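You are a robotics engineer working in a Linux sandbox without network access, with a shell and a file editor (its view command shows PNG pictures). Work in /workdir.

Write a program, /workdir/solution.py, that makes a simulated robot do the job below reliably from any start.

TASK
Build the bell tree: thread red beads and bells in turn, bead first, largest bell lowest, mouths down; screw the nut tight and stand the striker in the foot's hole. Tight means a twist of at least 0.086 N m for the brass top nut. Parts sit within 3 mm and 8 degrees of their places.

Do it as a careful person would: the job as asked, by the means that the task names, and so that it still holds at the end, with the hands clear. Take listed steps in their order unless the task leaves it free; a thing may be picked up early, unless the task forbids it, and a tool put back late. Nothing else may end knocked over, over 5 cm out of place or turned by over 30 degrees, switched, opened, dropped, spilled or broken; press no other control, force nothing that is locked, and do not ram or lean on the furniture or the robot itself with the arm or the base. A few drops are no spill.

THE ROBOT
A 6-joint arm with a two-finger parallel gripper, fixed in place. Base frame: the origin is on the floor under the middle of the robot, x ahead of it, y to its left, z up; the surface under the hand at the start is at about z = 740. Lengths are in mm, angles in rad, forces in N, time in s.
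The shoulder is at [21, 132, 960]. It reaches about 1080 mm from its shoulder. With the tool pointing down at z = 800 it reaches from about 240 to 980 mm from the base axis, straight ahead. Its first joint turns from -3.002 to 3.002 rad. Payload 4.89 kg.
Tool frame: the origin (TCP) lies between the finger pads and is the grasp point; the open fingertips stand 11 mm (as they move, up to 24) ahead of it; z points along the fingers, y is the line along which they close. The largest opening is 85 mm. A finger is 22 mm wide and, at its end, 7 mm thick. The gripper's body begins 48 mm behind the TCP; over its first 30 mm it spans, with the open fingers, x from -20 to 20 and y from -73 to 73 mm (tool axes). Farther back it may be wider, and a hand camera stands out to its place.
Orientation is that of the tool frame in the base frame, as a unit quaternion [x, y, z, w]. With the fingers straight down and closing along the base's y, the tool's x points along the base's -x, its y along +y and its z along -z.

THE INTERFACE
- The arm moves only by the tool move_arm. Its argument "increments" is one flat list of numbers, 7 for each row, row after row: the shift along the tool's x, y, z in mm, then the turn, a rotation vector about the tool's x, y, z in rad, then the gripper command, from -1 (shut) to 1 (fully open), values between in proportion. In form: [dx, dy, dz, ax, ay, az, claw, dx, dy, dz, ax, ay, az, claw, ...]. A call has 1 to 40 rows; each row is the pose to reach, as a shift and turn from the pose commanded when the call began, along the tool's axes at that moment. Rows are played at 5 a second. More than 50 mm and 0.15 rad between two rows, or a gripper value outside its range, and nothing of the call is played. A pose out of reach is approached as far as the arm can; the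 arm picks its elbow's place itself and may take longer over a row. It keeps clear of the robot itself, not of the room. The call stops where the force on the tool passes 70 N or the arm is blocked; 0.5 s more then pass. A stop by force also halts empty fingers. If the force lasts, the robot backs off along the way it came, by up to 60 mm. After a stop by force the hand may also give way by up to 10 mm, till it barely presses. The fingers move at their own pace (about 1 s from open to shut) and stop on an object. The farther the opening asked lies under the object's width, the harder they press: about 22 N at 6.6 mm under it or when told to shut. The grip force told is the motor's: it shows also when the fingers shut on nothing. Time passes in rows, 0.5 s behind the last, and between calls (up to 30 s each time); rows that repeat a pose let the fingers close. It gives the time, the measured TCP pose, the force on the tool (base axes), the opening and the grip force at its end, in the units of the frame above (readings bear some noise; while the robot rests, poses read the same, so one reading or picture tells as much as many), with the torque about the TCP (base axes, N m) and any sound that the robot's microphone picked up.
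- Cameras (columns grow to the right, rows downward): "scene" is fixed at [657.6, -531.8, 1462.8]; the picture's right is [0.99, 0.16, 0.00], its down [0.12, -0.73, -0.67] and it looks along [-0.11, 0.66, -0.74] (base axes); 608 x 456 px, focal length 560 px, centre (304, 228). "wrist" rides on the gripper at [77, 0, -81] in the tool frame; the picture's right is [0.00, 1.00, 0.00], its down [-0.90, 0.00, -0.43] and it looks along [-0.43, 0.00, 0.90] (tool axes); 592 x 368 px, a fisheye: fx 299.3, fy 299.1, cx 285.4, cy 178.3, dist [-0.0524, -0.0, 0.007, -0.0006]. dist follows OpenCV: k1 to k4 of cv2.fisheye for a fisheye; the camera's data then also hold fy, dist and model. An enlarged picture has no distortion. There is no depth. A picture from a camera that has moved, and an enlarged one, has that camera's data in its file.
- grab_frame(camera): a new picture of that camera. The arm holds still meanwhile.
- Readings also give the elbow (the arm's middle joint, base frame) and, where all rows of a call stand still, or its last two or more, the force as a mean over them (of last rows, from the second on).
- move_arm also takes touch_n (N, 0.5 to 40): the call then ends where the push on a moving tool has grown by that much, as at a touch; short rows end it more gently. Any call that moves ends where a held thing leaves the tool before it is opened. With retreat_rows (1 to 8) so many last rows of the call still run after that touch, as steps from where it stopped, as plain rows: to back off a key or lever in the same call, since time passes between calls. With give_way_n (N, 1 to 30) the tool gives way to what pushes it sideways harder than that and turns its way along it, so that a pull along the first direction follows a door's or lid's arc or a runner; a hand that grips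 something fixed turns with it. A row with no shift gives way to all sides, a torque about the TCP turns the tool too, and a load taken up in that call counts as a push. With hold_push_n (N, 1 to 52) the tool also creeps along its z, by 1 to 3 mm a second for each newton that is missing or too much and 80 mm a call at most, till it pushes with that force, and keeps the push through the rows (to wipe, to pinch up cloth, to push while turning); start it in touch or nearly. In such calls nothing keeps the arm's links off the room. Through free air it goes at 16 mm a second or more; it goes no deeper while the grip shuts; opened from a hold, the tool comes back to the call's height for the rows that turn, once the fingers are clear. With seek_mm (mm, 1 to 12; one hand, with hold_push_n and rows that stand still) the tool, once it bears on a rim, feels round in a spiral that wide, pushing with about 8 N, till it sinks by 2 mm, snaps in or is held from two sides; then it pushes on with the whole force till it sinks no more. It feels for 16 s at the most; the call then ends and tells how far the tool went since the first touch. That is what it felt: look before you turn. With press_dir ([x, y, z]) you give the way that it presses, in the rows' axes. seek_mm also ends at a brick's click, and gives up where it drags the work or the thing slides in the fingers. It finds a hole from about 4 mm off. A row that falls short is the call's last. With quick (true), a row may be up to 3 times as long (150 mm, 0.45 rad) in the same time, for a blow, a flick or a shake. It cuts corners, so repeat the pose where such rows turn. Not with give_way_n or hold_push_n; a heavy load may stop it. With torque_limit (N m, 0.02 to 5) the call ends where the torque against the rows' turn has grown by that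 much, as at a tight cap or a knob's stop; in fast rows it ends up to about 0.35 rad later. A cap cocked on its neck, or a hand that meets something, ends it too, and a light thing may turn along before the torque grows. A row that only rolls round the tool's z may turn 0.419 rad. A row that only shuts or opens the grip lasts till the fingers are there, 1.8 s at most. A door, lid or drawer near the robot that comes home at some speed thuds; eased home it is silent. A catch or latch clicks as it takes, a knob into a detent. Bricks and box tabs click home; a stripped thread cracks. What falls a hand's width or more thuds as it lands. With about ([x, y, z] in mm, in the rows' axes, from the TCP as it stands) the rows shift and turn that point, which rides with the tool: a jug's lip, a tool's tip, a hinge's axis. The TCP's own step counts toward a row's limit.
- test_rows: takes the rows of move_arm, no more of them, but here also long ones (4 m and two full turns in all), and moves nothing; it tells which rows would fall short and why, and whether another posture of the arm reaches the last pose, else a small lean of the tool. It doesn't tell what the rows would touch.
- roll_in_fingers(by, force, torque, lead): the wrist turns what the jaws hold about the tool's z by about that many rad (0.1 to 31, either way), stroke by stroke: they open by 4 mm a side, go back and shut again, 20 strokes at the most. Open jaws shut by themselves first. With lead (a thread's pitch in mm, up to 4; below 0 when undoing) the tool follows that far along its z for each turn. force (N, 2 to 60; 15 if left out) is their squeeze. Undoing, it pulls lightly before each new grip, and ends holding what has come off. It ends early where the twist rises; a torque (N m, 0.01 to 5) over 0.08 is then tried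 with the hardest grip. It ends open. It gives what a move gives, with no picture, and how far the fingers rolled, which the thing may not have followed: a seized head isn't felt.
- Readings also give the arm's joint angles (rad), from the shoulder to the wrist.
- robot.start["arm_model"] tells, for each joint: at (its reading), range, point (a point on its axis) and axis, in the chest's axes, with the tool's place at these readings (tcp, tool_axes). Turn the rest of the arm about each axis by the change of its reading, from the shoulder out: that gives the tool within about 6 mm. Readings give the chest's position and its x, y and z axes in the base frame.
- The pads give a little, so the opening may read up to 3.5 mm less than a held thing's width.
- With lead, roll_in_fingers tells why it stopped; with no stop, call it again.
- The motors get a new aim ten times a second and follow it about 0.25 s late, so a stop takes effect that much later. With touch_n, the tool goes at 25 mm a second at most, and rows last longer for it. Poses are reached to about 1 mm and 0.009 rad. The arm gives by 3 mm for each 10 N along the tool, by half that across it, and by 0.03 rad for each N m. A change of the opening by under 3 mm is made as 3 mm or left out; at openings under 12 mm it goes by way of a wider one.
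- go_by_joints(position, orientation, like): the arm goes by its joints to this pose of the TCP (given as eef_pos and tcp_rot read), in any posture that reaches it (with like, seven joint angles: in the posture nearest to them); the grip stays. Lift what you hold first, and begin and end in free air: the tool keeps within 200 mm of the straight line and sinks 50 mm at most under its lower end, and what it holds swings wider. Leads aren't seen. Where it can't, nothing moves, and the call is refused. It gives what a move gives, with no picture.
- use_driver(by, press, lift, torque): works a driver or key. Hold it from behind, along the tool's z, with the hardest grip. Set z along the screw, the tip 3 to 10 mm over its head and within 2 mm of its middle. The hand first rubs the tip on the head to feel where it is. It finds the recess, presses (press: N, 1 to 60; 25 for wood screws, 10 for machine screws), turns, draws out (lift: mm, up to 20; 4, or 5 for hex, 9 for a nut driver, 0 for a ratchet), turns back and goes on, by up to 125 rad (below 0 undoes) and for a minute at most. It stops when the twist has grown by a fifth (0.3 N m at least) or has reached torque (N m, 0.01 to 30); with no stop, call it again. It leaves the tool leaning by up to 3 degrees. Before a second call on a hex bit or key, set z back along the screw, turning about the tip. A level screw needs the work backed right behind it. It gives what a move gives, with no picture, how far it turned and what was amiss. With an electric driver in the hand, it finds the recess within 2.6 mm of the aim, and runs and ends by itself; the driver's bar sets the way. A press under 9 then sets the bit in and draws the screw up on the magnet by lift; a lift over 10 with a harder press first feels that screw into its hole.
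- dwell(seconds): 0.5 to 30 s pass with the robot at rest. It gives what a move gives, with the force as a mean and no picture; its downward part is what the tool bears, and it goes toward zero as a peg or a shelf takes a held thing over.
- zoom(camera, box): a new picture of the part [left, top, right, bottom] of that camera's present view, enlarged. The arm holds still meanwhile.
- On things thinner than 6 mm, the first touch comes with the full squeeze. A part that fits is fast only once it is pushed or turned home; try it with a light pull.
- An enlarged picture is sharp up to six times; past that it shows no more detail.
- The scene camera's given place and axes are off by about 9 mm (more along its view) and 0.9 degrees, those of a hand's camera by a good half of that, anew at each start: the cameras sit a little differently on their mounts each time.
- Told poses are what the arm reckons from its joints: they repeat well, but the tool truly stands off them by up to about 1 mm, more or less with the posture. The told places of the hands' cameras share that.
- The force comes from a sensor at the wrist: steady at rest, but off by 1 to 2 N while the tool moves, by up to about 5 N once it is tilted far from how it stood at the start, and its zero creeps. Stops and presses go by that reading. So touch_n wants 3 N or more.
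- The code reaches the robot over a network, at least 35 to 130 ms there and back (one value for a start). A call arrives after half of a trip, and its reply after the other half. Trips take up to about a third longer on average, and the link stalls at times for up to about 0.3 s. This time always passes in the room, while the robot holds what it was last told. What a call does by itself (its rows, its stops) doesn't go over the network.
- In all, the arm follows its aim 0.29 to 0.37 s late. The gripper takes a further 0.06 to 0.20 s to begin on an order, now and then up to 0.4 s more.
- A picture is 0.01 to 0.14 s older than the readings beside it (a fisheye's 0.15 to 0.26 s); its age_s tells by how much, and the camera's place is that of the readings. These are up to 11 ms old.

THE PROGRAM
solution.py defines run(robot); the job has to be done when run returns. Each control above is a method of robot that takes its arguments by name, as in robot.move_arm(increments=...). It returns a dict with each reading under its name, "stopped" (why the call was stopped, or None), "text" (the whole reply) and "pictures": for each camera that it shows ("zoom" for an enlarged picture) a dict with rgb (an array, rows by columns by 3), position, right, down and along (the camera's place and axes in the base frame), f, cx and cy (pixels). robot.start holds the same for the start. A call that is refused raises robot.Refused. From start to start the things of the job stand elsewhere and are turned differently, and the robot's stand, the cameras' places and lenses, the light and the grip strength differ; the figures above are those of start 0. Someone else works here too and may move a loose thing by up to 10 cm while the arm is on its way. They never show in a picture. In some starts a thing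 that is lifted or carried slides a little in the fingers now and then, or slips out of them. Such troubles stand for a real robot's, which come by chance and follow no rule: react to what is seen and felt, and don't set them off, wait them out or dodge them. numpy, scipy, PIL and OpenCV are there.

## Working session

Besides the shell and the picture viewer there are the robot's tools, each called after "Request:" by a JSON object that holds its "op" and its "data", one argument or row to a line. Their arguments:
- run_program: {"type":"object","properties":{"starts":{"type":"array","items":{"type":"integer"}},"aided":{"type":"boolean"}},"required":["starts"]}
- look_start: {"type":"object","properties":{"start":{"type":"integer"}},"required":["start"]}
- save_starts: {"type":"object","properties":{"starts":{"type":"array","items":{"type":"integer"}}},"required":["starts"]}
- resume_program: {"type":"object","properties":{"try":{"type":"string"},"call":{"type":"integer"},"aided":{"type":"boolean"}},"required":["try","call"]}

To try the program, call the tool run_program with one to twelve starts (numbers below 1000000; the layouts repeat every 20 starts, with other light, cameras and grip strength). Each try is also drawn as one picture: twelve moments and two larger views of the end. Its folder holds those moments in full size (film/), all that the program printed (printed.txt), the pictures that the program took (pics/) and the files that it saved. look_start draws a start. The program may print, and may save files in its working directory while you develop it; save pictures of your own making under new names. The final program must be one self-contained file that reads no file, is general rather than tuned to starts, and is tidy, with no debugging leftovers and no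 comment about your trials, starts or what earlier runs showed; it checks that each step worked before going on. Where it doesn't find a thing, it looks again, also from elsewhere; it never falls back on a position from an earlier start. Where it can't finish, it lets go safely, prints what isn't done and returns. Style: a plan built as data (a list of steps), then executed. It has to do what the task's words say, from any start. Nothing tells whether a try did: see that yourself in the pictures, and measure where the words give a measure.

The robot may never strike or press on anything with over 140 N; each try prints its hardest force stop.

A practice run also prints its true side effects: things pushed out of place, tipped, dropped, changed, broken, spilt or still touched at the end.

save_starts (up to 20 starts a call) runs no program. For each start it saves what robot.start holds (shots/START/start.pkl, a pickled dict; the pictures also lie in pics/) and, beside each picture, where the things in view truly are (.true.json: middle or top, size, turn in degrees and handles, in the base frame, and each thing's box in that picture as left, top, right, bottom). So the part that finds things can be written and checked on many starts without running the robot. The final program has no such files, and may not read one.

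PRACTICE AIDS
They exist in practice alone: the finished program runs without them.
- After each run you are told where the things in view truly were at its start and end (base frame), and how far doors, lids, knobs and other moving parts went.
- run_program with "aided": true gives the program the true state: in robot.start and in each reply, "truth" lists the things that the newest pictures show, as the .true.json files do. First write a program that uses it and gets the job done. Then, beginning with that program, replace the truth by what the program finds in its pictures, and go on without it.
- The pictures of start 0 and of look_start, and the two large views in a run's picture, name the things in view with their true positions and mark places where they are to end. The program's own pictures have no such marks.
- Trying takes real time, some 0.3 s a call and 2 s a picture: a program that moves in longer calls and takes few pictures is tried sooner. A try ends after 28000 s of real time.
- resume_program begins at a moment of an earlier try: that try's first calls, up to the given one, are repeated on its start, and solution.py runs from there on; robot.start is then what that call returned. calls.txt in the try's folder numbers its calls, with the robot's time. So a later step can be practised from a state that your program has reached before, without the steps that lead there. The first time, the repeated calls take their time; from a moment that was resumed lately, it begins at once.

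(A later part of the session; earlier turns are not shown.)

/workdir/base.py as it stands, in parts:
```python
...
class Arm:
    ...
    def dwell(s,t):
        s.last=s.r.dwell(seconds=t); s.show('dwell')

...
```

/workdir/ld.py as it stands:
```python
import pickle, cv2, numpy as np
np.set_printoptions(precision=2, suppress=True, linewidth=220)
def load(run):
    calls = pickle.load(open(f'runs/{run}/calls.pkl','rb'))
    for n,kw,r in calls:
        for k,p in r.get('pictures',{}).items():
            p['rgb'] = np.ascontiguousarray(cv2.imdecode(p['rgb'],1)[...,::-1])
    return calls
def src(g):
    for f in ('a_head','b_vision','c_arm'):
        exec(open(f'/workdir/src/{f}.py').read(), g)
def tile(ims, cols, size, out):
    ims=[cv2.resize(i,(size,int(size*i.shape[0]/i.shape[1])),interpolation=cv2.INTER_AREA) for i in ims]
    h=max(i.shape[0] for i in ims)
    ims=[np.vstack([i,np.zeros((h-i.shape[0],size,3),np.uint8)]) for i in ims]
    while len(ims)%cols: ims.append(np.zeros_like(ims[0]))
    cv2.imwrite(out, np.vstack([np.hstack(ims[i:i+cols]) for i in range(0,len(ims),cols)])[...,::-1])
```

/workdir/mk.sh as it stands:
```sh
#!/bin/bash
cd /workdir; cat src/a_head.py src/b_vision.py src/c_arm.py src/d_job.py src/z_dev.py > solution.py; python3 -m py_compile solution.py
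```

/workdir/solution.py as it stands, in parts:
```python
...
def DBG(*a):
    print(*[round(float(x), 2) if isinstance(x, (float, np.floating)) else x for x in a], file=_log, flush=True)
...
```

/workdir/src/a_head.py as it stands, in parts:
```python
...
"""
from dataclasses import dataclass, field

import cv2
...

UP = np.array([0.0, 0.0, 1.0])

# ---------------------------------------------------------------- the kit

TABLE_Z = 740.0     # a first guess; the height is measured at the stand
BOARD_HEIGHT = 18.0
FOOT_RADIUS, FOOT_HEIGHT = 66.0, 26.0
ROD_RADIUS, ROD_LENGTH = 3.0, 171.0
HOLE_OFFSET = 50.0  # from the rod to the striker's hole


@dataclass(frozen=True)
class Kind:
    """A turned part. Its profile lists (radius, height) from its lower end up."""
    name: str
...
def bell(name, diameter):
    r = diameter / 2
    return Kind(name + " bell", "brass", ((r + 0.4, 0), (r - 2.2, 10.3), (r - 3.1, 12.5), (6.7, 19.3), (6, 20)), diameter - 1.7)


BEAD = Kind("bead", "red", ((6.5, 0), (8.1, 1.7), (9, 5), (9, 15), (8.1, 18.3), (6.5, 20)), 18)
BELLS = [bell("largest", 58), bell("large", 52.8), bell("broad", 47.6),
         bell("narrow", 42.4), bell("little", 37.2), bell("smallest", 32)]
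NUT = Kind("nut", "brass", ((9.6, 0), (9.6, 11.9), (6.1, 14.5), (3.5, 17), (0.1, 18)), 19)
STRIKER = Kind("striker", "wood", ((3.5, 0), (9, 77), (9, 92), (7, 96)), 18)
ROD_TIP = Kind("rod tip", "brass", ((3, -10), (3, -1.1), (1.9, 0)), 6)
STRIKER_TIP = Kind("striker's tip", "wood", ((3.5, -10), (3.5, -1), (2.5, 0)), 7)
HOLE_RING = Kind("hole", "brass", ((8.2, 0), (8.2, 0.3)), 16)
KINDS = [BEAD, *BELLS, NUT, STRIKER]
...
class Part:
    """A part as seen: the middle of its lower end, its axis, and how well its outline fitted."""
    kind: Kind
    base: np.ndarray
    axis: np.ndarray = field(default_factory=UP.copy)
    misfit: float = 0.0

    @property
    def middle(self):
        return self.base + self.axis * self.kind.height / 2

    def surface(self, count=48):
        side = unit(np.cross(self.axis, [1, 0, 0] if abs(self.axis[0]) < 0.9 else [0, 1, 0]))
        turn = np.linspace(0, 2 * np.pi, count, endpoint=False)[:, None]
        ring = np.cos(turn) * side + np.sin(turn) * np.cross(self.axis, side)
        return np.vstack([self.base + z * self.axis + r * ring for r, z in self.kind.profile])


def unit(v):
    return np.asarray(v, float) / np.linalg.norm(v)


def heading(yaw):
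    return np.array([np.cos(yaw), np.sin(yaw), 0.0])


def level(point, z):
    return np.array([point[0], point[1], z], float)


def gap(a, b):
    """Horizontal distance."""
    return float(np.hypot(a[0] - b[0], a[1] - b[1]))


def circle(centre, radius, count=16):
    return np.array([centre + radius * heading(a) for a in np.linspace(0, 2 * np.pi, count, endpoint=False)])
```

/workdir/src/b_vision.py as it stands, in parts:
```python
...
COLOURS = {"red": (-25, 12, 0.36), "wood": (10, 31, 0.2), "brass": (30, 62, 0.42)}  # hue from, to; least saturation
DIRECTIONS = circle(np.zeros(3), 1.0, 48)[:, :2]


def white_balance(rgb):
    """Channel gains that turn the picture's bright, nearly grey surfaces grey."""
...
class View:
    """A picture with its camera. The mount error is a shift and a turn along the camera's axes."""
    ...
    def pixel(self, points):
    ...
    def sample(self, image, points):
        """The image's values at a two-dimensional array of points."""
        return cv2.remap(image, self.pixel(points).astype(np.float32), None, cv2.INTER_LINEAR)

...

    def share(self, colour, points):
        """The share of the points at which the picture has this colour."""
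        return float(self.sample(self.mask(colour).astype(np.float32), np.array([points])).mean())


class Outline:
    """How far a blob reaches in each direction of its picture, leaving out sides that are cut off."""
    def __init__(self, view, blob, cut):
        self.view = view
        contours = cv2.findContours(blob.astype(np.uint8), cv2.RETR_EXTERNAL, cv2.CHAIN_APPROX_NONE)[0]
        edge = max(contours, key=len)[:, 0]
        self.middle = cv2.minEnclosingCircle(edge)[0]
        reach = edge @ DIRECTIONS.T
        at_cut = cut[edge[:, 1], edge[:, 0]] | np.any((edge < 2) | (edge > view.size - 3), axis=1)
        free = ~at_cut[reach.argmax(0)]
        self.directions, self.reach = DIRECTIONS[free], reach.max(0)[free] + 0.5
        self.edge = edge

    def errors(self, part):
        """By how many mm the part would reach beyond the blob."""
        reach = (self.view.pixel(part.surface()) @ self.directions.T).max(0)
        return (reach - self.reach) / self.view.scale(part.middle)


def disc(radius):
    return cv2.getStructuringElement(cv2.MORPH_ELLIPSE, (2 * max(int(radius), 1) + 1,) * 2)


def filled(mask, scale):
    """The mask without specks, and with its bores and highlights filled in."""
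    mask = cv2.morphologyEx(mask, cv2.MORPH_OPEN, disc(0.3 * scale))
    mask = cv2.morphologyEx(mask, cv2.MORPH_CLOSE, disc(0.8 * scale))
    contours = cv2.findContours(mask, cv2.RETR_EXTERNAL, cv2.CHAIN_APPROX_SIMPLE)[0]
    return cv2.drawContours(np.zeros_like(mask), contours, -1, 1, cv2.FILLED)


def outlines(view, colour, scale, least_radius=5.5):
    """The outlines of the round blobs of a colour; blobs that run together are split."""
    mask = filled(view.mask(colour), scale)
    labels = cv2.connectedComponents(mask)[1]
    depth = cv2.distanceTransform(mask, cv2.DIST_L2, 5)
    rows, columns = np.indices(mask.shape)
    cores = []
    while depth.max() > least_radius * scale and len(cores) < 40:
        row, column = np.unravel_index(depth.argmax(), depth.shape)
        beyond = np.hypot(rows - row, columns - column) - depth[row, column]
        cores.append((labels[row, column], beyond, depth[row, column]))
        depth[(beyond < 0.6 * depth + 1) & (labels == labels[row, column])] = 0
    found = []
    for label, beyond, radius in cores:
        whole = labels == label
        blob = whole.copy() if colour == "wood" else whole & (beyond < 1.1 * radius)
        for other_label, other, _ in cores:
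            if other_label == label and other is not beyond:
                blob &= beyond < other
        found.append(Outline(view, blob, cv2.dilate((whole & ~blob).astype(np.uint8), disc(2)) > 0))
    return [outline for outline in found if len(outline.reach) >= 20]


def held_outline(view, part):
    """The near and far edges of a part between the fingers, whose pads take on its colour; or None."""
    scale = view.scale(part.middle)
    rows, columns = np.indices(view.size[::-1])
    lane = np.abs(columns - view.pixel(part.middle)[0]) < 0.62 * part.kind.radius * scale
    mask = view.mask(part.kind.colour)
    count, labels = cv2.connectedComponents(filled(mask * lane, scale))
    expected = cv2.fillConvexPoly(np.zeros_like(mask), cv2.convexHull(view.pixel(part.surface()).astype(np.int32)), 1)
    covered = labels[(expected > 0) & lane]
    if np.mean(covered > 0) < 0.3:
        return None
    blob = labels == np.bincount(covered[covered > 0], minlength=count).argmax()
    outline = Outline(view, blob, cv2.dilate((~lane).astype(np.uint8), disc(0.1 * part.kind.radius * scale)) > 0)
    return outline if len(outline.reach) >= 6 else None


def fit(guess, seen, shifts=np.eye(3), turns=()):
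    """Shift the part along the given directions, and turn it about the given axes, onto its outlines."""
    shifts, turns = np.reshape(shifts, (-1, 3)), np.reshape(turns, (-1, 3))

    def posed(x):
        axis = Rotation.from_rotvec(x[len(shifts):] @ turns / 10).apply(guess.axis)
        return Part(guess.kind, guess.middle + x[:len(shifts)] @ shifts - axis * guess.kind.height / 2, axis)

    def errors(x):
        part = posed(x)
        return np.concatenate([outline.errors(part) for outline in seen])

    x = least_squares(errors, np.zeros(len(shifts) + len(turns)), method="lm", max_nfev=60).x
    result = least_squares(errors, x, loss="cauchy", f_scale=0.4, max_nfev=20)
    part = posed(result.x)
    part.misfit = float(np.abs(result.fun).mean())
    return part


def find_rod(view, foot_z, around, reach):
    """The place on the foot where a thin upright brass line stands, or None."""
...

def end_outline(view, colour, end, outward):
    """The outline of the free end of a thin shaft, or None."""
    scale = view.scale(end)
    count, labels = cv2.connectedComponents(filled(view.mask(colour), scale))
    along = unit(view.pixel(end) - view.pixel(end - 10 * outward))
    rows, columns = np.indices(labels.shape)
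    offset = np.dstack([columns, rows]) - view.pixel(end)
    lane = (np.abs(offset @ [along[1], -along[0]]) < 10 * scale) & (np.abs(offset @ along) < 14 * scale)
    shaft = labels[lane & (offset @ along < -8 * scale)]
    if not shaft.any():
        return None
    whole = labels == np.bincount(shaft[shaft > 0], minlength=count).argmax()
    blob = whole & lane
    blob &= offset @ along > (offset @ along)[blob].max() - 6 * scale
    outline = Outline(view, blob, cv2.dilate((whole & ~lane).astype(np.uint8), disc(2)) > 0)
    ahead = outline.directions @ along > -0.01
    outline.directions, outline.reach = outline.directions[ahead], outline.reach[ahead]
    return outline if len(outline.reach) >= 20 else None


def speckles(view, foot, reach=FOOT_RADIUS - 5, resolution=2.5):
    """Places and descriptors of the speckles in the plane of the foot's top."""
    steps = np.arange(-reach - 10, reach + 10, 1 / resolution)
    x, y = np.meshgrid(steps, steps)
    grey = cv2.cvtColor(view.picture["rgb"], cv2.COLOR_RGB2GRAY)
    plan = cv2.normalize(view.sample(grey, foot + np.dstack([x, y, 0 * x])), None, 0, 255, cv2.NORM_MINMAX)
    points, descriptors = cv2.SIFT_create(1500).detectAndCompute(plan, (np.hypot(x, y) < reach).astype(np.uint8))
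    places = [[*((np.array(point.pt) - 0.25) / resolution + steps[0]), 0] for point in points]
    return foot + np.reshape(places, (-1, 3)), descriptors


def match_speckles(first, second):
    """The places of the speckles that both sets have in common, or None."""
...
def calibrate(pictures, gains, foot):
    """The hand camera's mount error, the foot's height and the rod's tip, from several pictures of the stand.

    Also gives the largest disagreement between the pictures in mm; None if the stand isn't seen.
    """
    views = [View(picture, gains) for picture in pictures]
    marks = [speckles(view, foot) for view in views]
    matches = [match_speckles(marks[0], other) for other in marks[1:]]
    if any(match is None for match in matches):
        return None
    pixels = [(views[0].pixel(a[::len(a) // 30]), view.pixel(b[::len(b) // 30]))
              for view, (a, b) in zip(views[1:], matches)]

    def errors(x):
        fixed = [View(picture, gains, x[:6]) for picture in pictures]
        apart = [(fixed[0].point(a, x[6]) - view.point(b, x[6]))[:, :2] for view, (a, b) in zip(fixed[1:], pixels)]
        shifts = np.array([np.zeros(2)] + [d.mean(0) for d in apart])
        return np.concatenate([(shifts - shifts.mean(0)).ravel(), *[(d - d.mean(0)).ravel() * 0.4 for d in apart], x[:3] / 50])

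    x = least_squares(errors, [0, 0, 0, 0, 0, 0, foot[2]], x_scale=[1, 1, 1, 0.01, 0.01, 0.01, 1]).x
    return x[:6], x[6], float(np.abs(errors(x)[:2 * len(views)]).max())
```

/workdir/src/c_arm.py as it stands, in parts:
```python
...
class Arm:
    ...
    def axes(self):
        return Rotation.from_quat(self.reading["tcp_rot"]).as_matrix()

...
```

```bash
cd /workdir && cp -r src src_v1 && python3 - <<'EOF'
a=open('src/a_head.py').read()
a=a.replace('''    return Kind(name + " bell", "brass", ((r + 0.4, 0), (r - 2.2, 10.3), (r - 3.1, 12.5), (6.7, 19.3), (6, 20)), diameter - 1.7)''',
'''    profile = ((r + 0.4, 0), (r - 2.6, 11.7), (1.08 * r - 5.3, 13.3), (7.4, 19.3), (6, 20))
    return Kind(name + " bell", "brass", profile, diameter - 1.7)''')
a=a.replace('''@dataclass
class Part:
    """A part as seen: the middle of its lower end, its axis, and how well its outline fitted."""''','''@dataclass(eq=False)
class Part:
    """A part: the middle of its lower end, its axis, and the outlines that it was fitted to, with their mean error."""''')
a=a.replace('''    misfit: float = 0.0
''','''    seen: tuple = ()
    misfit: float = 0.0
''')
a=a.replace('''    def surface(self, count=48):
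        side = unit(np.cross(self.axis, [1, 0, 0] if abs(self.axis[0]) < 0.9 else [0, 1, 0]))
        turn = np.linspace(0, 2 * np.pi, count, endpoint=False)[:, None]
        ring = np.cos(turn) * side + np.sin(turn) * np.cross(self.axis, side)
        return np.vstack([self.base + z * self.axis + r * ring for r, z in self.kind.profile])
''','''    def surface(self, margin=0.0):
        side = unit(np.cross(self.axis, [1, 0, 0] if abs(self.axis[0]) < 0.9 else [0, 1, 0]))
        ring = DIRECTIONS @ [side, np.cross(self.axis, side)]
        return np.vstack([self.base + z * self.axis + (r + margin) * ring for r, z in self.kind.profile])
''')
a=a.replace('''UP = np.array([0.0, 0.0, 1.0])
''','''UP = np.array([0.0, 0.0, 1.0])
DIRECTIONS = np.array([(np.cos(a), np.sin(a)) for a in np.linspace(0, 2 * np.pi, 48, endpoint=False)])
''')
a=a.replace('''HOLE_OFFSET = 50.0  # from the rod to the striker's hole
''','''THREAD_LENGTH, THREAD_PITCH = 10.0, 1.0
STACK_PITCH = 26.8  # what a bead and a bell add to the stack
HOLE_OFFSET, HOLE_DEPTH = 50.0, 20.0  # the striker's hole in the foot
STRIKER_SUNK = 15.0  # how deep the striker stands in its board
NUT_TORQUE = 0.13  # N m; half as much again as counts as tight
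''')
open('src/a_head.py','w').write(a)

b=open('src/b_vision.py').read()
b=b.replace('DIRECTIONS = circle(np.zeros(3), 1.0, 48)[:, :2]\n','')
old=b[b.index("def held_outline"):b.index("def fit(")]
new='''def blob_at(mask, view, part):
    """The blob of the mask that covers the part's place best, or None."""
    labels = cv2.connectedComponents(mask)[1]
    place = cv2.fillConvexPoly(np.zeros_like(mask), cv2.convexHull(view.pixel(part.surface()).astype(np.int32)), 1)
    covered = labels[(place > 0) & (labels > 0)]
    return labels == np.bincount(covered).argmax() if len(covered) > 0.15 * place.sum() else None


def offsets(view, point, direction):
    """How many mm each pixel lies from a point: across a direction, and along it. Also that direction in the picture."""
    along = unit(view.pixel(point + direction) - view.pixel(point))
    offset = (np.dstack(np.indices(view.size[::-1])[::-1]) - view.pixel(point)) / view.scale(point)
    return np.abs(offset @ [along[1], -along[0]]), offset @ along, along


def held_outline(view, part):
    """The near and far edges of a part between the fingers, whose pads take on its colour; or None."""
    scale = view.scale(part.middle)
    lane = offsets(view, part.middle, view.axes[:, 1])[0] < 0.62 * part.kind.radius
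    blob = blob_at(filled(view.mask(part.kind.colour) * lane, scale), view, part)
    if blob is None:
        return None
    outline = Outline(view, blob, grown(~lane, 0.1 * part.kind.radius * scale))
    return outline if len(outline.reach) >= 6 else None


def top_outline(view, part):
    """The upper edge of a part that stands on the stand, without the rod; or None."""
    scale = view.scale(part.middle)
    across, along, upward = offsets(view, part.middle, UP)
    lane = (across < part.kind.radius + 6) & (along < part.kind.radius + part.kind.height)
    mask = filled(view.mask(part.kind.colour) * lane, scale)
    if part.kind.colour == "brass":
        mask = cv2.morphologyEx(mask, cv2.MORPH_OPEN, disc((ROD_RADIUS + 1) * scale))
    blob = blob_at(mask, view, part)
    return None if blob is None else Outline(view, blob, grown(~lane, 2)).facing(upward, 0.7, least=5)


def end_outline(view, colour, end, outward):
    """The outline of the free end of a thin shaft, or None."""
    labels = cv2.connectedComponents(filled(view.mask(colour), view.scale(end)))[1]
    across, along, ahead = offsets(view, end, outward)
    lane = (across < 10) & (np.abs(along) < 14)
    shaft = labels[lane & (along < -8) & (labels > 0)]
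    if not len(shaft):
        return None
    whole = labels == np.bincount(shaft).argmax()
    blob = whole & lane & (along > along[whole & lane].max() - 6)
    return Outline(view, blob, grown(whole & ~lane, 2)).facing(ahead, -0.01, least=20)


'''
b=b.replace(old,new)
old=b[b.rindex("def end_outline"):b.index("def speckles")]
b=b.replace(old,'')
b=b.replace('''        self.edge = edge

''','''
    def facing(self, direction, cosine, least):
        """Keep the side that faces a direction of the picture. None if fewer than least directions are left."""
        keep = self.directions @ direction > cosine
        self.directions, self.reach = self.directions[keep], self.reach[keep]
        return self if keep.sum() >= least else None

''')
b=b.replace('''def filled(mask, scale):''','''def grown(mask, radius):
    return cv2.dilate(mask.astype(np.uint8), disc(radius)) > 0


def filled(mask, scale):''')
b=b.replace("cv2.dilate((whole & ~blob).astype(np.uint8), disc(2)) > 0","grown(whole & ~blob, 2)")
b=b.replace("    part.misfit = float(np.abs(result.fun).mean())","    part.seen, part.misfit = tuple(seen), float(np.abs(result.fun).mean())")
b=b.replace('''
    def share(self, colour, points):
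        """The share of the points at which the picture has this colour."""
        return float(self.sample(self.mask(colour).astype(np.float32), np.array([points])).mean())
''','')
open('src/b_vision.py','w').write(b)
EOF
cat > t3.py <<'EOF'
from ld import *
import time
src(globals())
for run in ['009_start1','010_start2','010_start4','010_start5']:
    c=load(run)
    g=white_balance(c[0][2]['pictures']['wrist']['rgb'])
    me,foot=pickle.load(open(f'runs/{run}/me.pkl','rb'))
    idx=[i for i,(n,kw,r) in enumerate(c) if n=='zoom']
    V=lambda i:View(c[i][2]['pictures']['zoom'],g,me)
    marks=speckles(V(idx[14]),foot)
    for off,reach,res in (((0,0,0),61,2.5),((80,40,0),170,2.5),((80,40,0),170,1.6)):
        t=time.time()
        m=match_speckles(marks,speckles(V(idx[0]),foot+off,reach,res))
        print(run,V(idx[0]).scale(foot),len(marks[0]),None if m is None else (len(m[0]),(m[1]-m[0]).mean(0)),round(time.time()-t,2))
EOF
python3 t3.py
```

```text
009_start1 1.1794790137454843 1298 (530, array([-0.1 ,  0.19,  0.  ])) 0.09
009_start1 1.1794790137454843 1298 (575, array([-0.1 ,  0.19,  0.  ])) 0.32
009_start1 1.1794790137454843 1298 (474, array([-0.1 ,  0.19,  0.  ])) 0.14
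010_start2 1.2239834808649135 1307 (729, array([ 0.65, -1.29,  0.  ])) 0.08
010_start2 1.2239834808649135 1307 (707, array([ 0.65, -1.28,  0.  ])) 0.22
010_start2 1.2239834808649135 1307 (531, array([ 0.64, -1.28,  0.  ])) 0.12
010_start4 1.1986429607761684 1304 (649, array([ 0.11, -1.11,  0.  ])) 0.08
010_start4 1.1986429607761684 1304 (608, array([ 0.11, -1.12,  0.  ])) 0.26
010_start4 1.1986429607761684 1304 (518, array([ 0.11, -1.12,  0.  ])) 0.14
010_start5 1.1815472328989651 1308 (434, array([-0.35,  0.54,  0.  ])) 0.08
010_start5 1.1815472328989651 1308 (533, array([-0.35,  0.55,  0.  ])) 0.27
010_start5 1.1815472328989651 1308 (478, array([-0.35,  0.55,  0.  ])) 0.13
```

```bash
cd /workdir && cat > src/c_arm.py <<'EOF'


# ---------------------------------------------------------------- the arm

FULL_OPENING = 85.0
PALM = 48.0        # from the TCP back to the gripper's body
WRIST = 242.0      # from the TCP back to the wrist's joints
WRIST_REACH = 900.0  # from the shoulder's middle, with the elbow still bent


class Trouble(Exception):
    """A step didn't work."""


def attitude(yaw, lean=0.0):
    """The tool's axes, fingers down, facing along yaw with the camera behind; lean tips the wrist backward."""
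    return (Rotation.from_euler("z", yaw) * Rotation.from_quat([0, 1, 0, 0]) * Rotation.from_euler("y", -lean)).as_matrix()


def finger_reach(width):
    """How far the fingertips stand ahead of the TCP; they swing on 57 mm links."""
    return 11 + 57 * (np.sqrt(1 - (width / 114 - 0.108) ** 2) - 0.771)


def hand_spheres(opening):
    """Spheres (x, y, z, radius) in tool coordinates that enclose the fingers, the gripper and the camera."""
    half = opening / 2
    finger = [(-6, half + 4, finger_reach(opening) - 5, 6), (6, half + 4, finger_reach(opening) - 5, 6),
              (0, half + 12, -15, 15), (0, 50, -55, 22)]
    body = [(0, 0, -110, 42), (0, 0, -160, 45), (77, 0, -81, 28)]
    return np.array([(x, side * y, z, radius) for x, y, z, radius in finger for side in (1, -1)] + body)


class Arm:
    """Moves the tool in base coordinates, and takes pictures with the hand camera."""

    def __init__(self, robot):
        self.robot, self.reading = robot, robot.start
        self.shoulder = np.add(robot.start["chest position"], robot.start["arm_model"]["point"][0])
        self.opening = min(self.width, FULL_OPENING)
        self.held = None  # the part in the fingers, in tool coordinates
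        self.settled = True
        self.adopt_measured()
        picture = robot.start["pictures"]["wrist"]
        self.lens = dict(picture, position=self.axes.T @ (picture["position"] - self.position),
                         **{key: self.axes.T @ picture[key] for key in ("right", "down", "along")})
        self.gains = white_balance(picture["rgb"])
        self.mount_error = np.zeros(6)

    @property
    def position(self):
        return np.array(self.reading["eef_pos"], float)

    @property
    def axes(self):
        return Rotation.from_quat(self.reading["tcp_rot"]).as_matrix()

    @property
    def width(self):
        return self.reading["width"]

    def holds(self, kind):
        return abs(self.width - kind.grip_width) < 2.6 and self.reading["finger_force"] > 5

    def to_tool(self, part):
        return Part(part.kind, (part.base - self.position) @ self.axes, part.axis @ self.axes)

    def from_tool(self, part):
        return Part(part.kind, self.position + self.axes @ part.base, self.axes @ part.axis)

    def overreach(self, position):
        """By how much the upright tool would overstretch the arm at this position."""
        return max(np.linalg.norm(position + WRIST * UP - self.shoulder) - WRIST_REACH, 0.0)

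    def within_reach(self, position):
        return position - 1.1 * self.overreach(position) * unit(level(position - self.shoulder, 0))

    def adopt_measured(self):
        """Take the measured pose as the commanded one."""
        self.goal = self.aim = self.position
        self.aim_axes = self.axes
        joints = self.reading["joint angles"]
        yaw = np.arctan2(-self.axes[0, 1], self.axes[1, 1])
        self.yaw = yaw + 2 * np.pi * np.round((joints[0] - joints[-1] - yaw) / (2 * np.pi))
        self.lean = np.arctan2(self.axes[:, 2] @ heading(yaw), -self.axes[2, 2])

    def move(self, position=None, yaw=None, lean=None, opening=None, step=40.0, pause=0, **options):
        """Go straight to a pose in rows of at most step mm. Returns why the move was stopped, or None."""
        goal = self.goal if position is None else np.asarray(position, float)
        yaw, lean = self.yaw if yaw is None else yaw, self.lean if lean is None else lean
        self.opening = self.opening if opening is None else float(np.clip(opening, 0, FULL_OPENING))
        count = int(max(1, np.ceil(np.linalg.norm(goal - self.aim) / step),
                        np.ceil(np.hypot(yaw - self.yaw, lean - self.lean) / 0.12)))
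        shares = [*np.arange(1, count + 1) / count, *[1.0] * pause]
        start = np.array([*self.aim, self.yaw, self.lean])
        poses = [start + share * (np.array([*goal, yaw, lean]) - start) for share in shares]
        stopped = None
        while poses and not stopped:
            stopped, poses = self.play(poses[:40], options), poses[40:]
            if self.held and not self.holds(self.held.kind):
                raise Trouble(f"the {self.held.kind.name} slipped out of the fingers")
        return stopped

    def play(self, poses, options):
        """One call's rows; keeps track of the commanded pose, from which the next rows count."""
        rows = []
        for pose in poses:
            turn = Rotation.from_matrix(self.aim_axes.T @ attitude(*pose[3:])).as_rotvec()
            rows += [*(self.aim_axes.T @ (pose[:3] - self.aim)), *turn, 2 * self.opening / FULL_OPENING - 1]
        self.reading = self.robot.move_arm(increments=[float(x) for x in rows], **options)
        self.settled = False
        stopped, start, end = self.reading["stopped"], self.aim, poses[-1][:3]
        if stopped and "row's line" in stopped and np.linalg.norm(end - start) > 1:
            along = unit(end - start)
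            self.goal = self.aim = start + along * ((self.position - start) @ along)
        elif stopped or "hold_push_n" in options:
            self.adopt_measured()
        else:
            self.goal = self.aim = end
            self.yaw, self.lean = poses[-1][3:]
            self.aim_axes = attitude(self.yaw, self.lean)
            if not options and np.linalg.norm(end - start) > 10:
                # In free air, what is left of the error is made up for in the next moves.
                error = self.position - end
                self.aim = end + error * (0.3 if np.linalg.norm(error) < 1.5 else 0.8)
                twist = Rotation.from_matrix(self.axes @ self.aim_axes.T).as_rotvec()
                self.aim_axes = Rotation.from_rotvec(0.3 * twist).as_matrix() @ self.aim_axes
        return stopped

    def go(self, position=None, **how):
        """A move through free air."""
        stopped = self.move(position, **how)
        if stopped:
            raise Trouble(f"a move was {stopped}")
        if np.linalg.norm(self.position - self.goal) > 8:
            self.adopt_measured()
            raise Trouble("a pose was out of reach")

    def lower(self, z, step, force):
        """Go straight down to z, or until the tool touches. Returns whether it touched."""
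        return bool(self.move(level(self.goal, z), step=step, touch_n=force))

    def grip(self, opening):
        self.move(opening=opening, pause=2)

    def release(self):
        self.held = None
        self.grip(self.width + 16)

    def roll(self, by, **options):
        """Turn a nut in the fingers. Returns why the turning was stopped, or None."""
        self.reading = self.robot.roll_in_fingers(by=by, lead=float(np.sign(by)) * THREAD_PITCH, **options)
        self.opening, self.settled = self.width, False
        self.adopt_measured()
        return self.reading["stopped"]

    def settle(self):
        if not self.settled:
            self.reading, self.settled = self.robot.dwell(seconds=0.5), True

    def look(self, points):
        """An enlarged picture of the hand camera that takes in these points."""
        self.settle()
        lens = View(self.lens, mount_error=self.mount_error)
        pixels = lens.pixel((np.asarray(points) - self.position) @ self.axes)
        side = float(np.clip(np.ptp(pixels, axis=0).max() + 8, 70, lens.size.min()))
        corner = np.clip((pixels.min(0) + pixels.max(0) - side) / 2, 0, lens.size - side)
        box = [int(v) for v in (*corner, *(corner + side))]
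        return View(self.robot.zoom(camera="wrist", box=box)["pictures"]["zoom"], self.gains, self.mount_error)
EOF
cat > src/d_job.py <<'EOF'


# ---------------------------------------------------------------- the job

STATION = 30.0      # this far beyond the rod, the camera sees both the stand and a held part
INSPECTION = -60.0  # from here it sees the stack aslant
STRIKER_LEAN = 0.3  # keeps the gripper clear of the tree


class Job:
    def __init__(self, robot):
        self.robot, self.arm = robot, Arm(robot)
        self.foot = None     # where the rod stands on the foot
        self.table_z = TABLE_Z
        self.facing = 0.0    # the direction from the robot to the stand
        self.marks = None    # the foot's speckles, and where the rod stood among them
        self.parts = []      # the loose parts as last seen
        self.stack = []      # what is on the rod, from the bottom up
        self.origin = None   # the pose at which the held part was taken
        self.troubles = 0
        self.nut_tight = False

    # -- getting about

    @property
    def tip(self):
        return self.foot + ROD_LENGTH * UP

    @property
    def clear_z(self):
        """The height at which the hand, and what it holds, pass over the rod."""
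        hang = self.arm.held.base[2] if self.arm.held else 0
        return self.table_z + FOOT_HEIGHT + ROD_LENGTH + 21 + max(hang, 27)

    def travel(self, goal, yaw=None, lean=0.0, opening=None):
        """Go up, across and down to a pose: over the loose parts, and over the rod where the way leads past it."""
        arm, high = self.arm, self.clear_z
        low = high - 108
        start, end = (level(point, max(point[2], low)) for point in (arm.goal, goal))
        near = [point for point in np.linspace(start, end, 41)
                if point[2] < high - 1 and (self.foot is None or gap(point, self.foot) < 125)]
        way = [start, *(level(point, high) for point in near[:1] + near[-1:]), end]
        while len(way) > 1 and gap(way[1], start) < 1 and way[1][2] >= way[0][2]:
            way.pop(0)
        if way[0][2] > arm.goal[2] + 1:
            arm.go(way[0])
        for point in way[1:-1]:
            if np.linalg.norm(point - arm.goal) > 1 and np.linalg.norm(point - end) > 1:
                arm.go(point)
        arm.go(end, yaw=self.facing if yaw is None else yaw, lean=lean, opening=opening)
        if goal[2] < end[2] - 0.5:
            arm.go(goal)

    def free_yaw(self, preferred, lean, opening, part, offset):
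        """The yaw nearest to the preferred one that keeps the hand clear, with the part's base at this tool offset."""
        others = [other for other in self.parts + self.stack if gap(other.base, part.base) > 12]
        columns = np.array([(*other.base[:2], other.base[2] + other.kind.height, other.kind.radius) for other in others]
                           + [(*self.foot, FOOT_RADIUS), (*self.tip, ROD_RADIUS)])
        spheres = hand_spheres(opening)

        def merit(yaw):
            apart = (part.base + (spheres[:, :3] - offset) @ attitude(yaw, lean).T)[:, None] - columns[:, :3]
            beside = np.hypot(apart[..., 0], apart[..., 1]) - columns[:, 3]
            clearance = np.hypot(np.maximum(beside, 0), np.maximum(apart[..., 2], 0)) - spheres[:, 3:]
            return min(clearance.min(), 6) + np.cos(yaw - preferred)

        return max(self.facing + np.linspace(-2.1, 2.1, 43), key=merit)

    def scene(self):
        picture = self.robot.grab_frame(camera="scene")["pictures"]["scene"]
        return View(picture, white_balance(picture["rgb"]))

    # -- the stand

    def find_stand(self):
        arm, z = self.arm, self.table_z + FOOT_HEIGHT
        self.foot = None
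        hint = find_rod(self.scene(), z, [300, 0], 950)
        spots = [] if hint is None else [hint]
        spots += [radius * heading(a) for a in (0, 0.45, -0.45, 0.9, -0.9, 1.35, -1.35) for radius in (550, 780)]
        for spot in spots:
            self.facing = np.arctan2(spot[1], spot[0])
            self.travel(arm.within_reach(level(spot - 30 * heading(self.facing), self.clear_z + 60)), opening=FULL_OPENING)
            self.foot = find_rod(arm.look(circle(level(spot, z), 200)), z, spot, 220)
            if self.foot is not None:
                self.facing = np.arctan2(self.foot[1], self.foot[0])
                return
        raise Trouble("the stand isn't seen")

    def look_at_stand(self, reach=FOOT_RADIUS + 4):
        return self.arm.look([*circle(self.foot, reach), *circle(self.tip, 15)])

    def measure_stand(self):
        """Find the stand, and use it to calibrate the hand camera."""
        self.find_stand()
        arm, ahead, left = self.arm, heading(self.facing), heading(self.facing + np.pi / 2)
        poses = [(0, 0, 50, 0), (0, 0, 50, 1.6), (0, 0, 50, 0.8), (0, 0, 50, -0.8), (0, 0, 50, -1.6),
                 (20, 0, 120, 0), (-30, 50, 50, 0), (-30, -50, 50, 0), (-85, 0, -50, 0)]
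        pictures = []
        for forward, sideways, height, turn in poses:
            self.travel(arm.within_reach(self.tip + forward * ahead + sideways * left + height * UP), self.facing + turn)
            pictures.append(self.look_at_stand().picture)
        result = calibrate(pictures, arm.gains, self.foot)
        if result is None or result[2] > 0.7:
            raise Trouble("the pictures of the stand disagree")
        arm.mount_error, self.foot[2] = result[:2]
        self.sight_rod()
        # One finger's end touches the rod's tip: that ties the camera's heights to the fingertips.
        arm.go(self.tip + 3.5 * left + (finger_reach(0) + 22) * UP, opening=0, pause=4)
        if not arm.lower(self.tip[2] + finger_reach(0) - 20, step=1.0, force=3.0):
            raise Trouble("the rod's tip wasn't felt")
        rise = arm.position[2] - finger_reach(0) - self.tip[2]
        arm.mount_error = arm.mount_error + np.r_[View(pictures[0]).axes.T @ (rise * UP), 0, 0, 0]
        self.foot[2] += rise
        self.table_z = self.foot[2] - FOOT_HEIGHT
        self.sight_rod()
        DBG('calib', arm.mount_error.round(4).tolist(), result[2], 'rise', rise, 'foot', self.foot)

    def sight_rod(self):
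        """Measure the rod's tip, and note the foot's speckles, by which the stand is followed from now on."""
        self.travel(level(self.foot, self.clear_z), opening=60)
        view = self.look_at_stand()
        foot = find_rod(view, self.foot[2], self.foot, 40)
        outline = None if foot is None else end_outline(view, "brass", foot + ROD_LENGTH * UP, UP)
        tip = outline and fit(Part(ROD_TIP, foot + ROD_LENGTH * UP), [outline], LEVEL)
        if not tip or tip.misfit > 0.4:
            raise Trouble("the rod's tip isn't seen")
        DBG('tip', tip.base, tip.misfit)
        self.foot = level(tip.base, self.foot[2])
        self.marks = speckles(view, self.foot, FOOT_RADIUS - 5), self.foot

    def track_stand(self, reach=FOOT_RADIUS - 5):
        """Measure the stand's place anew. Returns the picture and how far the stand has moved, inf if it isn't seen."""
        view = self.look_at_stand(reach + 9)
        match = match_speckles(self.marks[0], speckles(view, self.foot, reach))
        if match is None:
            DBG('stand not matched')
            return view, np.inf
        motion = cv2.estimateAffinePartial2D(match[0][:, :2].copy(), match[1][:, :2].copy())[0]
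        shift = level(motion @ [*self.marks[1][:2], 1] - self.foot[:2], 0)
        DBG('track', shift, len(match[0]))
        self.foot = self.foot + shift
        for part in self.stack:
            part.base = part.base + shift
        return view, np.linalg.norm(shift)

    def face_stand(self, forward, lean=0.0, opening=None):
        """Go to a place over the stand, and follow the stand if it has been moved. Returns the picture from there."""
        detours = [(60, 0), (160, 0), (-40, 0), (60, 120), (60, -120), (60, 0)]
        for _ in range(4):
            self.travel(level(self.foot + forward * heading(self.facing), self.clear_z), lean=lean, opening=opening)
            view, shift = self.track_stand()
            if shift < 3:
                return view
            while shift == np.inf and detours:
                ahead, left = detours.pop(0)
                spot = self.foot + ahead * heading(self.facing) + left * heading(self.facing + np.pi / 2)
                self.travel(self.arm.within_reach(level(spot, self.clear_z + 50)))
                shift = self.track_stand(200)[1]
        raise Trouble("the stand isn't seen at rest")

    # -- loose parts

    def recognise(self, view):
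        """The parts in a picture, taken to stand upright on a board."""
        z, parts = self.table_z + BOARD_HEIGHT, []
        for colour in COLOURS:
            for outline in outlines(view, colour, view.scale(view.point(view.size / 2, z))):
                guesses = []
                for kind in KINDS:
                    if kind.colour == colour:
                        base_z, widest = (z - STRIKER_SUNK, 0.6) if kind is STRIKER else (z, 0.5)
                        guesses.append(Part(kind, level(view.point(outline.middle, base_z + widest * kind.height), base_z)))
                part = fit(min(guesses, key=lambda guess: np.abs(outline.errors(guess)).mean()), [outline], LEVEL)
                if part.misfit < 2.5 and gap(part.base, self.foot) > FOOT_RADIUS:
                    parts.append(part)
        return parts

    def take_in(self, spot, reach):
        """Look at what lies within reach of a spot, and note it."""
        spot = level(spot, self.table_z + BOARD_HEIGHT)
        view = self.arm.look([*circle(spot, reach + 25), *circle(spot + 60 * UP, 25)])
        seen = [part for part in self.recognise(view) if gap(part.base, spot) < reach]
        self.parts = seen + [part for part in self.parts if gap(part.base, spot) >= reach
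                             and all(gap(part.base, other.base) > 15 for other in seen)]
        DBG('survey', spot, [(p.kind.name, p.base[:2].round().tolist(), round(p.misfit, 2)) for p in seen])
        return seen

    def survey(self, spot):
        self.travel(self.arm.within_reach(level(spot, self.clear_z + 40)), opening=FULL_OPENING)
        self.take_in(spot, 135)

    def search_spots(self, colour):
        """Where to look for a part: where the scene camera shows its colour, then all round the stand."""
        view = self.scene()
        _, _, stats, middles = cv2.connectedComponentsWithStats(view.mask(colour))
        places = view.point(middles, self.table_z + BOARD_HEIGHT + 10)
        hints = [place for place, area in zip(places, stats[:, cv2.CC_STAT_AREA])
                 if 90 < gap(place, self.foot) < 450 and 60 < area / view.scale(place) ** 2 < 4000]
        while hints:
            group = max(([b for b in hints if gap(a, b) < 115] for a in hints), key=len)
            yield (np.min(group, 0) + np.max(group, 0)) / 2
            hints = [hint for hint in hints if not any(hint is member for member in group)]
        for spot in [*circle(self.foot, 170, 7), *circle(self.foot, 360, 12)]:
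            if gap(spot, self.arm.shoulder) > 330 and self.arm.overreach(spot) < 60:
                yield spot

    def grasp_pose(self, part, yaw=None):
        """The TCP's position, yaw and lean for taking a part."""
        kind = part.kind
        lean = STRIKER_LEAN if kind is STRIKER else self.arm.overreach(part.base + 130 * UP) / WRIST
        height = 78 if kind is STRIKER else 2.2 + 11 * np.sin(lean)
        offset = finger_reach(kind.grip_width) * UP - height * attitude(0, lean)[2]
        if kind is STRIKER:
            offset[0] += 2.5
        if yaw is None:
            preferred = self.facing + (0, 0, 0.8, -0.8, 1.6, -1.6)[self.troubles % 6]
            yaw = self.free_yaw(preferred, lean, kind.grip_width + 20, part, offset)
        return part.base - attitude(yaw, lean) @ offset, yaw, lean

    def approach(self, rough, kind):
        """Come down on a noted part, looking three times. Returns it if it is of this kind and rests there."""
        arm, part, yaw = self.arm, rough, None
        for height in (115, 50, 24):
            place, yaw, lean = self.grasp_pose(part, yaw if height < 50 else None)
            if height == 115:
                self.travel(place + height * UP, yaw, lean, part.kind.grip_width + 26)
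                found = [other.seen[0] for other in self.take_in(part.base, 80)
                         if other.kind.colour == kind.colour and gap(other.base, part.base) < 15]
                seen = found[:1]
            else:
                arm.go(place + height * UP, yaw=yaw, lean=lean, opening=part.kind.grip_width + 20)
                view = arm.look(part.surface(14))
                found = [outline for outline in outlines(view, kind.colour, view.scale(part.middle))
                         if np.abs(outline.errors(part)).mean() < (4 if len(seen) == 1 else 1.5)]
                seen = seen + found[:1]
            if not found:
                DBG('not there', kind.name, height)
                self.survey(part.base)
                return None
            part = self.identify(part, seen)
            DBG('  look', part.kind.name, part.base, part.misfit)
            if len(seen) > 1 and (part.kind is not kind or part.misfit > (1.2 if kind is STRIKER else 0.6)):
                DBG('not it', part.kind.name, part.base, part.misfit)
                return None
        return part

    def identify(self, rough, seen):
        """The upright part that fits these outlines best, on a board or on the table."""
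        if rough.kind is STRIKER or len(seen) == 1:
            return fit(rough, seen[-2:], LEVEL)
        fits = [fit(Part(kind, level(rough.base, self.table_z + height)), seen, LEVEL)
                for kind in KINDS if kind.colour == rough.kind.colour for height in (BOARD_HEIGHT, 0)]
        return min(fits, key=lambda part: part.misfit)

    def locate(self, kind):
        """Find a part of this kind and end with the open fingers just over it."""
        spots, tried = self.search_spots(kind.colour), []
        while len(tried) < 12:
            likely = [part for part in self.parts if part.kind.colour == kind.colour
                      and (abs(part.kind.radius - kind.radius) < 3 or part.misfit > 0.6)
                      and sum(gap(part.base, place) < 10 for place in tried) < (2 if part.kind is kind else 1)]
            if likely:
                rough = min(likely, key=lambda part: (part.kind is not kind, gap(part.base, self.foot)))
                tried.append(rough.base)
                found = self.approach(rough, kind)
                if found:
                    return found
            else:
                spot = next(spots, None)
                if spot is None:
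                    break
                self.survey(spot)
        raise Trouble(f"no {kind.name} is found")

    def pick(self, kind):
        arm = self.arm
        part = self.locate(kind)
        place = self.grasp_pose(part, arm.yaw)[0]
        arm.go(level(place, arm.goal[2] - 2))
        if arm.lower(place[2], step=5, force=5):
            raise Trouble("the fingers met something")
        arm.grip(0)
        DBG('  width', arm.width)
        if not arm.holds(kind):
            raise Trouble(f"the fingers didn't close on the {kind.name}")
        arm.held, self.origin = arm.to_tool(part), (place, arm.yaw, arm.lean)
        arm.held.base[1] = 0
        arm.go(arm.goal + 20 * UP, step=10)

    def see_held(self):
        """Measure where the part sits in the fingers; it may have slid."""
        arm = self.arm
        guess = arm.from_tool(arm.held)
        if guess.kind is STRIKER:
            outline = end_outline(arm.look(circle(guess.base, 25)), "wood", guess.base, -guess.axis)
            part = outline and Part(STRIKER, fit(Part(STRIKER_TIP, guess.base, -guess.axis), [outline], LEVEL).base)
        else:
            outline = held_outline(arm.look(guess.surface(12)), guess)
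            part = outline and fit(guess, [outline])
            DBG('  held', arm.held.base, 'free', part and (arm.to_tool(part).base, part.misfit), 'flat', outline and arm.to_tool(fit(guess, [outline], LEVEL)).base)
            if part and abs(part.base[2] - guess.base[2]) < 1.6:
                part = fit(guess, [outline], LEVEL)
        if not part:
            raise Trouble(f"the {guess.kind.name} isn't seen in the fingers")
        DBG('  held', arm.to_tool(part).base)
        arm.held = arm.to_tool(part)

    def held_offset(self):
        """From the TCP to the held part's lower end."""
        return attitude(self.arm.yaw, self.arm.lean) @ self.arm.held.base

    def feed(self, mouth, least, most, force):
        """Lower the held part onto the rod or into a hole, by least to most mm; feel round where it bears too early."""
        arm = self.arm
        level_z = mouth[2] - self.held_offset()[2]
        arm.go(mouth - self.held_offset() + 5 * UP, step=15)
        for attempt in range(3):
            if attempt == 2:
                arm.move(pause=2, hold_push_n=5, seek_mm=4)
            arm.lower(level_z - min(most, 22), step=2.0, force=force) if level_z - arm.position[2] < 20 else None
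            DBG('  ok fed', level_z - arm.position[2])
            if level_z - arm.position[2] > 20:
                arm.lower(level_z - most, step=5.0, force=force)
            if level_z - arm.position[2] >= least:
                return
            DBG('  TOUCH at', level_z - arm.position[2])
        raise Trouble(f"the {arm.held.kind.name} doesn't go on")

    def recover(self):
        """After a trouble: put back what is still held, open the fingers and rise."""
        arm, held = self.arm, self.arm.held
        arm.held, self.troubles = None, self.troubles + 1
        arm.settle()
        arm.adopt_measured()
        if held and arm.holds(held.kind):
            arm.held = held
            place, yaw, lean = self.origin
            self.travel(place + 30 * UP, yaw, lean)
            arm.lower(place[2] - 2, step=3.0, force=5)
        arm.release()
        arm.go(arm.within_reach(level(arm.goal, max(arm.goal[2], self.clear_z - 108))))

    # -- the steps

    def seat(self, kind):
        """Where the next part comes to rest on the rod."""
        pairs = len(self.stack) // 2
        return Part(kind, self.foot + (pairs * STACK_PITCH + (STACK_PITCH - kind.height if kind in BELLS else 0)) * UP)

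    def bring_to_rod(self):
        self.face_stand(STATION, lean=self.arm.lean)
        self.see_held()

    def thread(self, kind):
        """Carry a part down the rod as far as the gripper's body allows, and let it slide on."""
        arm = self.arm
        self.pick(kind)
        self.bring_to_rod()
        depth = min(PALM - 4 - self.held_offset()[2], self.tip[2] - self.seat(kind).base[2] - 2)
        self.feed(self.tip, depth - 4, depth, force=7)
        if self.track_stand()[1] > 4:
            raise Trouble("the stand was moved")
        arm.release()

    def height_error(self, part):
        """How far above this place the top of the stack is seen to sit; inf if no such part is seen there."""
        offset = part.base - self.foot
        view = self.face_stand(INSPECTION, opening=FULL_OPENING)
        part = Part(part.kind, self.foot + offset)
        outline = top_outline(view, part)
        seen = outline and fit(part, [outline], UP)
        DBG('  ok seated' if seen and abs(seen.base[2] - part.base[2]) < 2 else 'seated?', part.kind.name, seen and (seen.base[2] - part.base[2], seen.misfit))
        return seen.base[2] - part.base[2] if seen and seen.misfit < 1.5 else np.inf

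    def is_threaded(self, kind):
        if abs(self.height_error(self.seat(kind))) > 5:
            return False
        self.stack.append(self.seat(kind))
        self.parts = [part for part in self.parts if gap(part.base, self.origin[0]) > 15]
        return True

    def screw_nut(self):
        arm = self.arm
        self.pick(NUT)
        self.bring_to_rod()
        self.feed(self.tip, 2.2, THREAD_LENGTH - 2, force=4)
        arm.held = None
        for by in (6.3, 31, 31, 31, 31, 31):
            stopped = arm.roll(by, force=15, torque=NUT_TORQUE)
            DBG('  roll', arm.position[2] - self.tip[2], arm.reading['text'].split('\n')[-3:])
            if stopped:
                break
            arm.move(level(self.foot, self.tip[2] - THREAD_LENGTH + 1 + finger_reach(NUT.grip_width)), yaw=arm.yaw, lean=0, step=3, touch_n=5)
        self.nut_tight = bool(stopped) and "twist" in stopped

    def is_nut_tight(self):
        seat = Part(NUT, self.tip - THREAD_LENGTH * UP)
        if abs(self.height_error(seat)) > 2 or not self.nut_tight:
            return False
        self.stack.append(seat)
        self.parts = [part for part in self.parts if part.kind is not NUT]
        return True

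    def find_hole(self, view):
        for outline in outlines(view, "brass", view.scale(self.foot)):
            ring = fit(Part(HOLE_RING, view.point(outline.middle, self.foot[2])), [outline], LEVEL)
            if ring.misfit < 1 and abs(gap(ring.base, self.foot) - HOLE_OFFSET) < 3:
                DBG('hole', ring.base, ring.misfit, gap(ring.base, self.foot))
                return ring.base
        return None

    def stand_striker(self):
        arm = self.arm
        for forward in (STATION, 110, INSPECTION):
            hole = self.find_hole(self.face_stand(forward, opening=FULL_OPENING))
            if hole is not None:
                break
        else:
            raise Trouble("the foot's hole isn't seen")
        self.hole = hole - self.foot
        self.pick(STRIKER)
        seated = Part(STRIKER, hole - HOLE_DEPTH * UP)
        yaw = self.free_yaw(np.arctan2(-self.hole[1], -self.hole[0]), STRIKER_LEAN, 36, seated, arm.held.base)
        offset = attitude(yaw, STRIKER_LEAN) @ arm.held.base
        self.travel(hole - offset + 75 * unit(self.hole) + 30 * UP, yaw, STRIKER_LEAN)
        self.see_held()
        if self.track_stand()[1] > 3:
            raise Trouble("the stand was moved")
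        hole = self.foot + self.hole
        arm.go(hole - self.held_offset() + 15 * UP)
        self.feed(hole, HOLE_DEPTH - 3, HOLE_DEPTH + 8, force=6)
        arm.release()
        arm.go(arm.goal - 50 * arm.axes[:, 2], step=15)

    def is_striker_standing(self):
        view = self.face_stand(INSPECTION, opening=FULL_OPENING)
        seated = Part(STRIKER, self.foot + self.hole - HOLE_DEPTH * UP)
        head = Part(STRIKER_HEAD, seated.base + STRIKER.height * UP)
        view = self.arm.look(head.surface(20))
        outline = top_outline(view, head)
        seen = outline and fit(head, [outline], LEVEL)
        DBG('striker', seen and (seen.base - head.base, seen.misfit))
        return bool(seen) and gap(seen.base, head.base) < 8


@dataclass
class Step:
    name: str
    action: object
    check: object = None


def make_plan(job):
    plan = [Step("find and measure the stand", job.measure_stand)]
    for kind in [kind for bell in BELLS for kind in (BEAD, bell)]:
        plan.append(Step(f"thread the {kind.name}", partial(job.thread, kind), partial(job.is_threaded, kind)))
    plan.append(Step("screw the nut tight", job.screw_nut, job.is_nut_tight))
    plan.append(Step("stand the striker in the foot's hole", job.stand_striker, job.is_striker_standing))
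    return plan


def carry_out(job, step, attempts=5):
    """Do a step until its check passes. Returns whether it did."""
    job.troubles = 0
    for attempt in range(attempts):
        try:
            if attempt and step.check and step.check():
                return True
            step.action()
            if step.check is None or step.check():
                return True
            DBG('CHECK FAILED')
        except (Trouble, job.robot.Refused) as trouble:
            print(f"While trying to {step.name}: {trouble}.")
            DBG('TROUBLE', trouble)
            job.robot.grab_frame(camera="scene"); job.robot.grab_frame(camera="wrist")  # DBG(
            if 'is found' in str(trouble): return False  # DBG(
            for _ in range(3):
                with suppress(Trouble, job.robot.Refused):
                    job.recover()
                    break
    return False


def run(robot):
    job = Job(robot)
    plan = make_plan(job)
    for index, step in enumerate(plan):
        DBG('=====', step.name)
        if not carry_out(job, step):
            print("Not done: " + "; ".join(rest.name for rest in plan[index:]) + ".")
            return
    print("The bell tree is built.")
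EOF
python3 - <<'EOF'
a=open('/workdir/src/a_head.py').read()
a=a.replace('from dataclasses import dataclass, field\n','from contextlib import suppress\nfrom dataclasses import dataclass, field\nfrom functools import partial\n')
a=a.replace('DIRECTIONS =','LEVEL = np.eye(3)[:2]  # the two horizontal directions\nDIRECTIONS =')
a=a.replace('HOLE_RING =','STRIKER_HEAD = Kind("striker\'s head", "wood", ((9, -19), (9, -4), (7, 0)), 18)\nHOLE_RING =')
open('/workdir/src/a_head.py','w').write(a)
b=open('/workdir/src/b_vision.py').read()
b=b.replace('def speckles(view, foot, reach=FOOT_RADIUS - 5, resolution=2.5):','def speckles(view, foot, reach, resolution=2.5):').replace('marks = [speckles(view, foot) for view in views]','marks = [speckles(view, foot, FOOT_RADIUS - 5) for view in views]')
open('/workdir/src/b_vision.py','w').write(b)
EOF
./mk.sh; python3 -m pyflakes solution.py 2>&1 | head
```

```text
python3.13: No module named pyflakes
```

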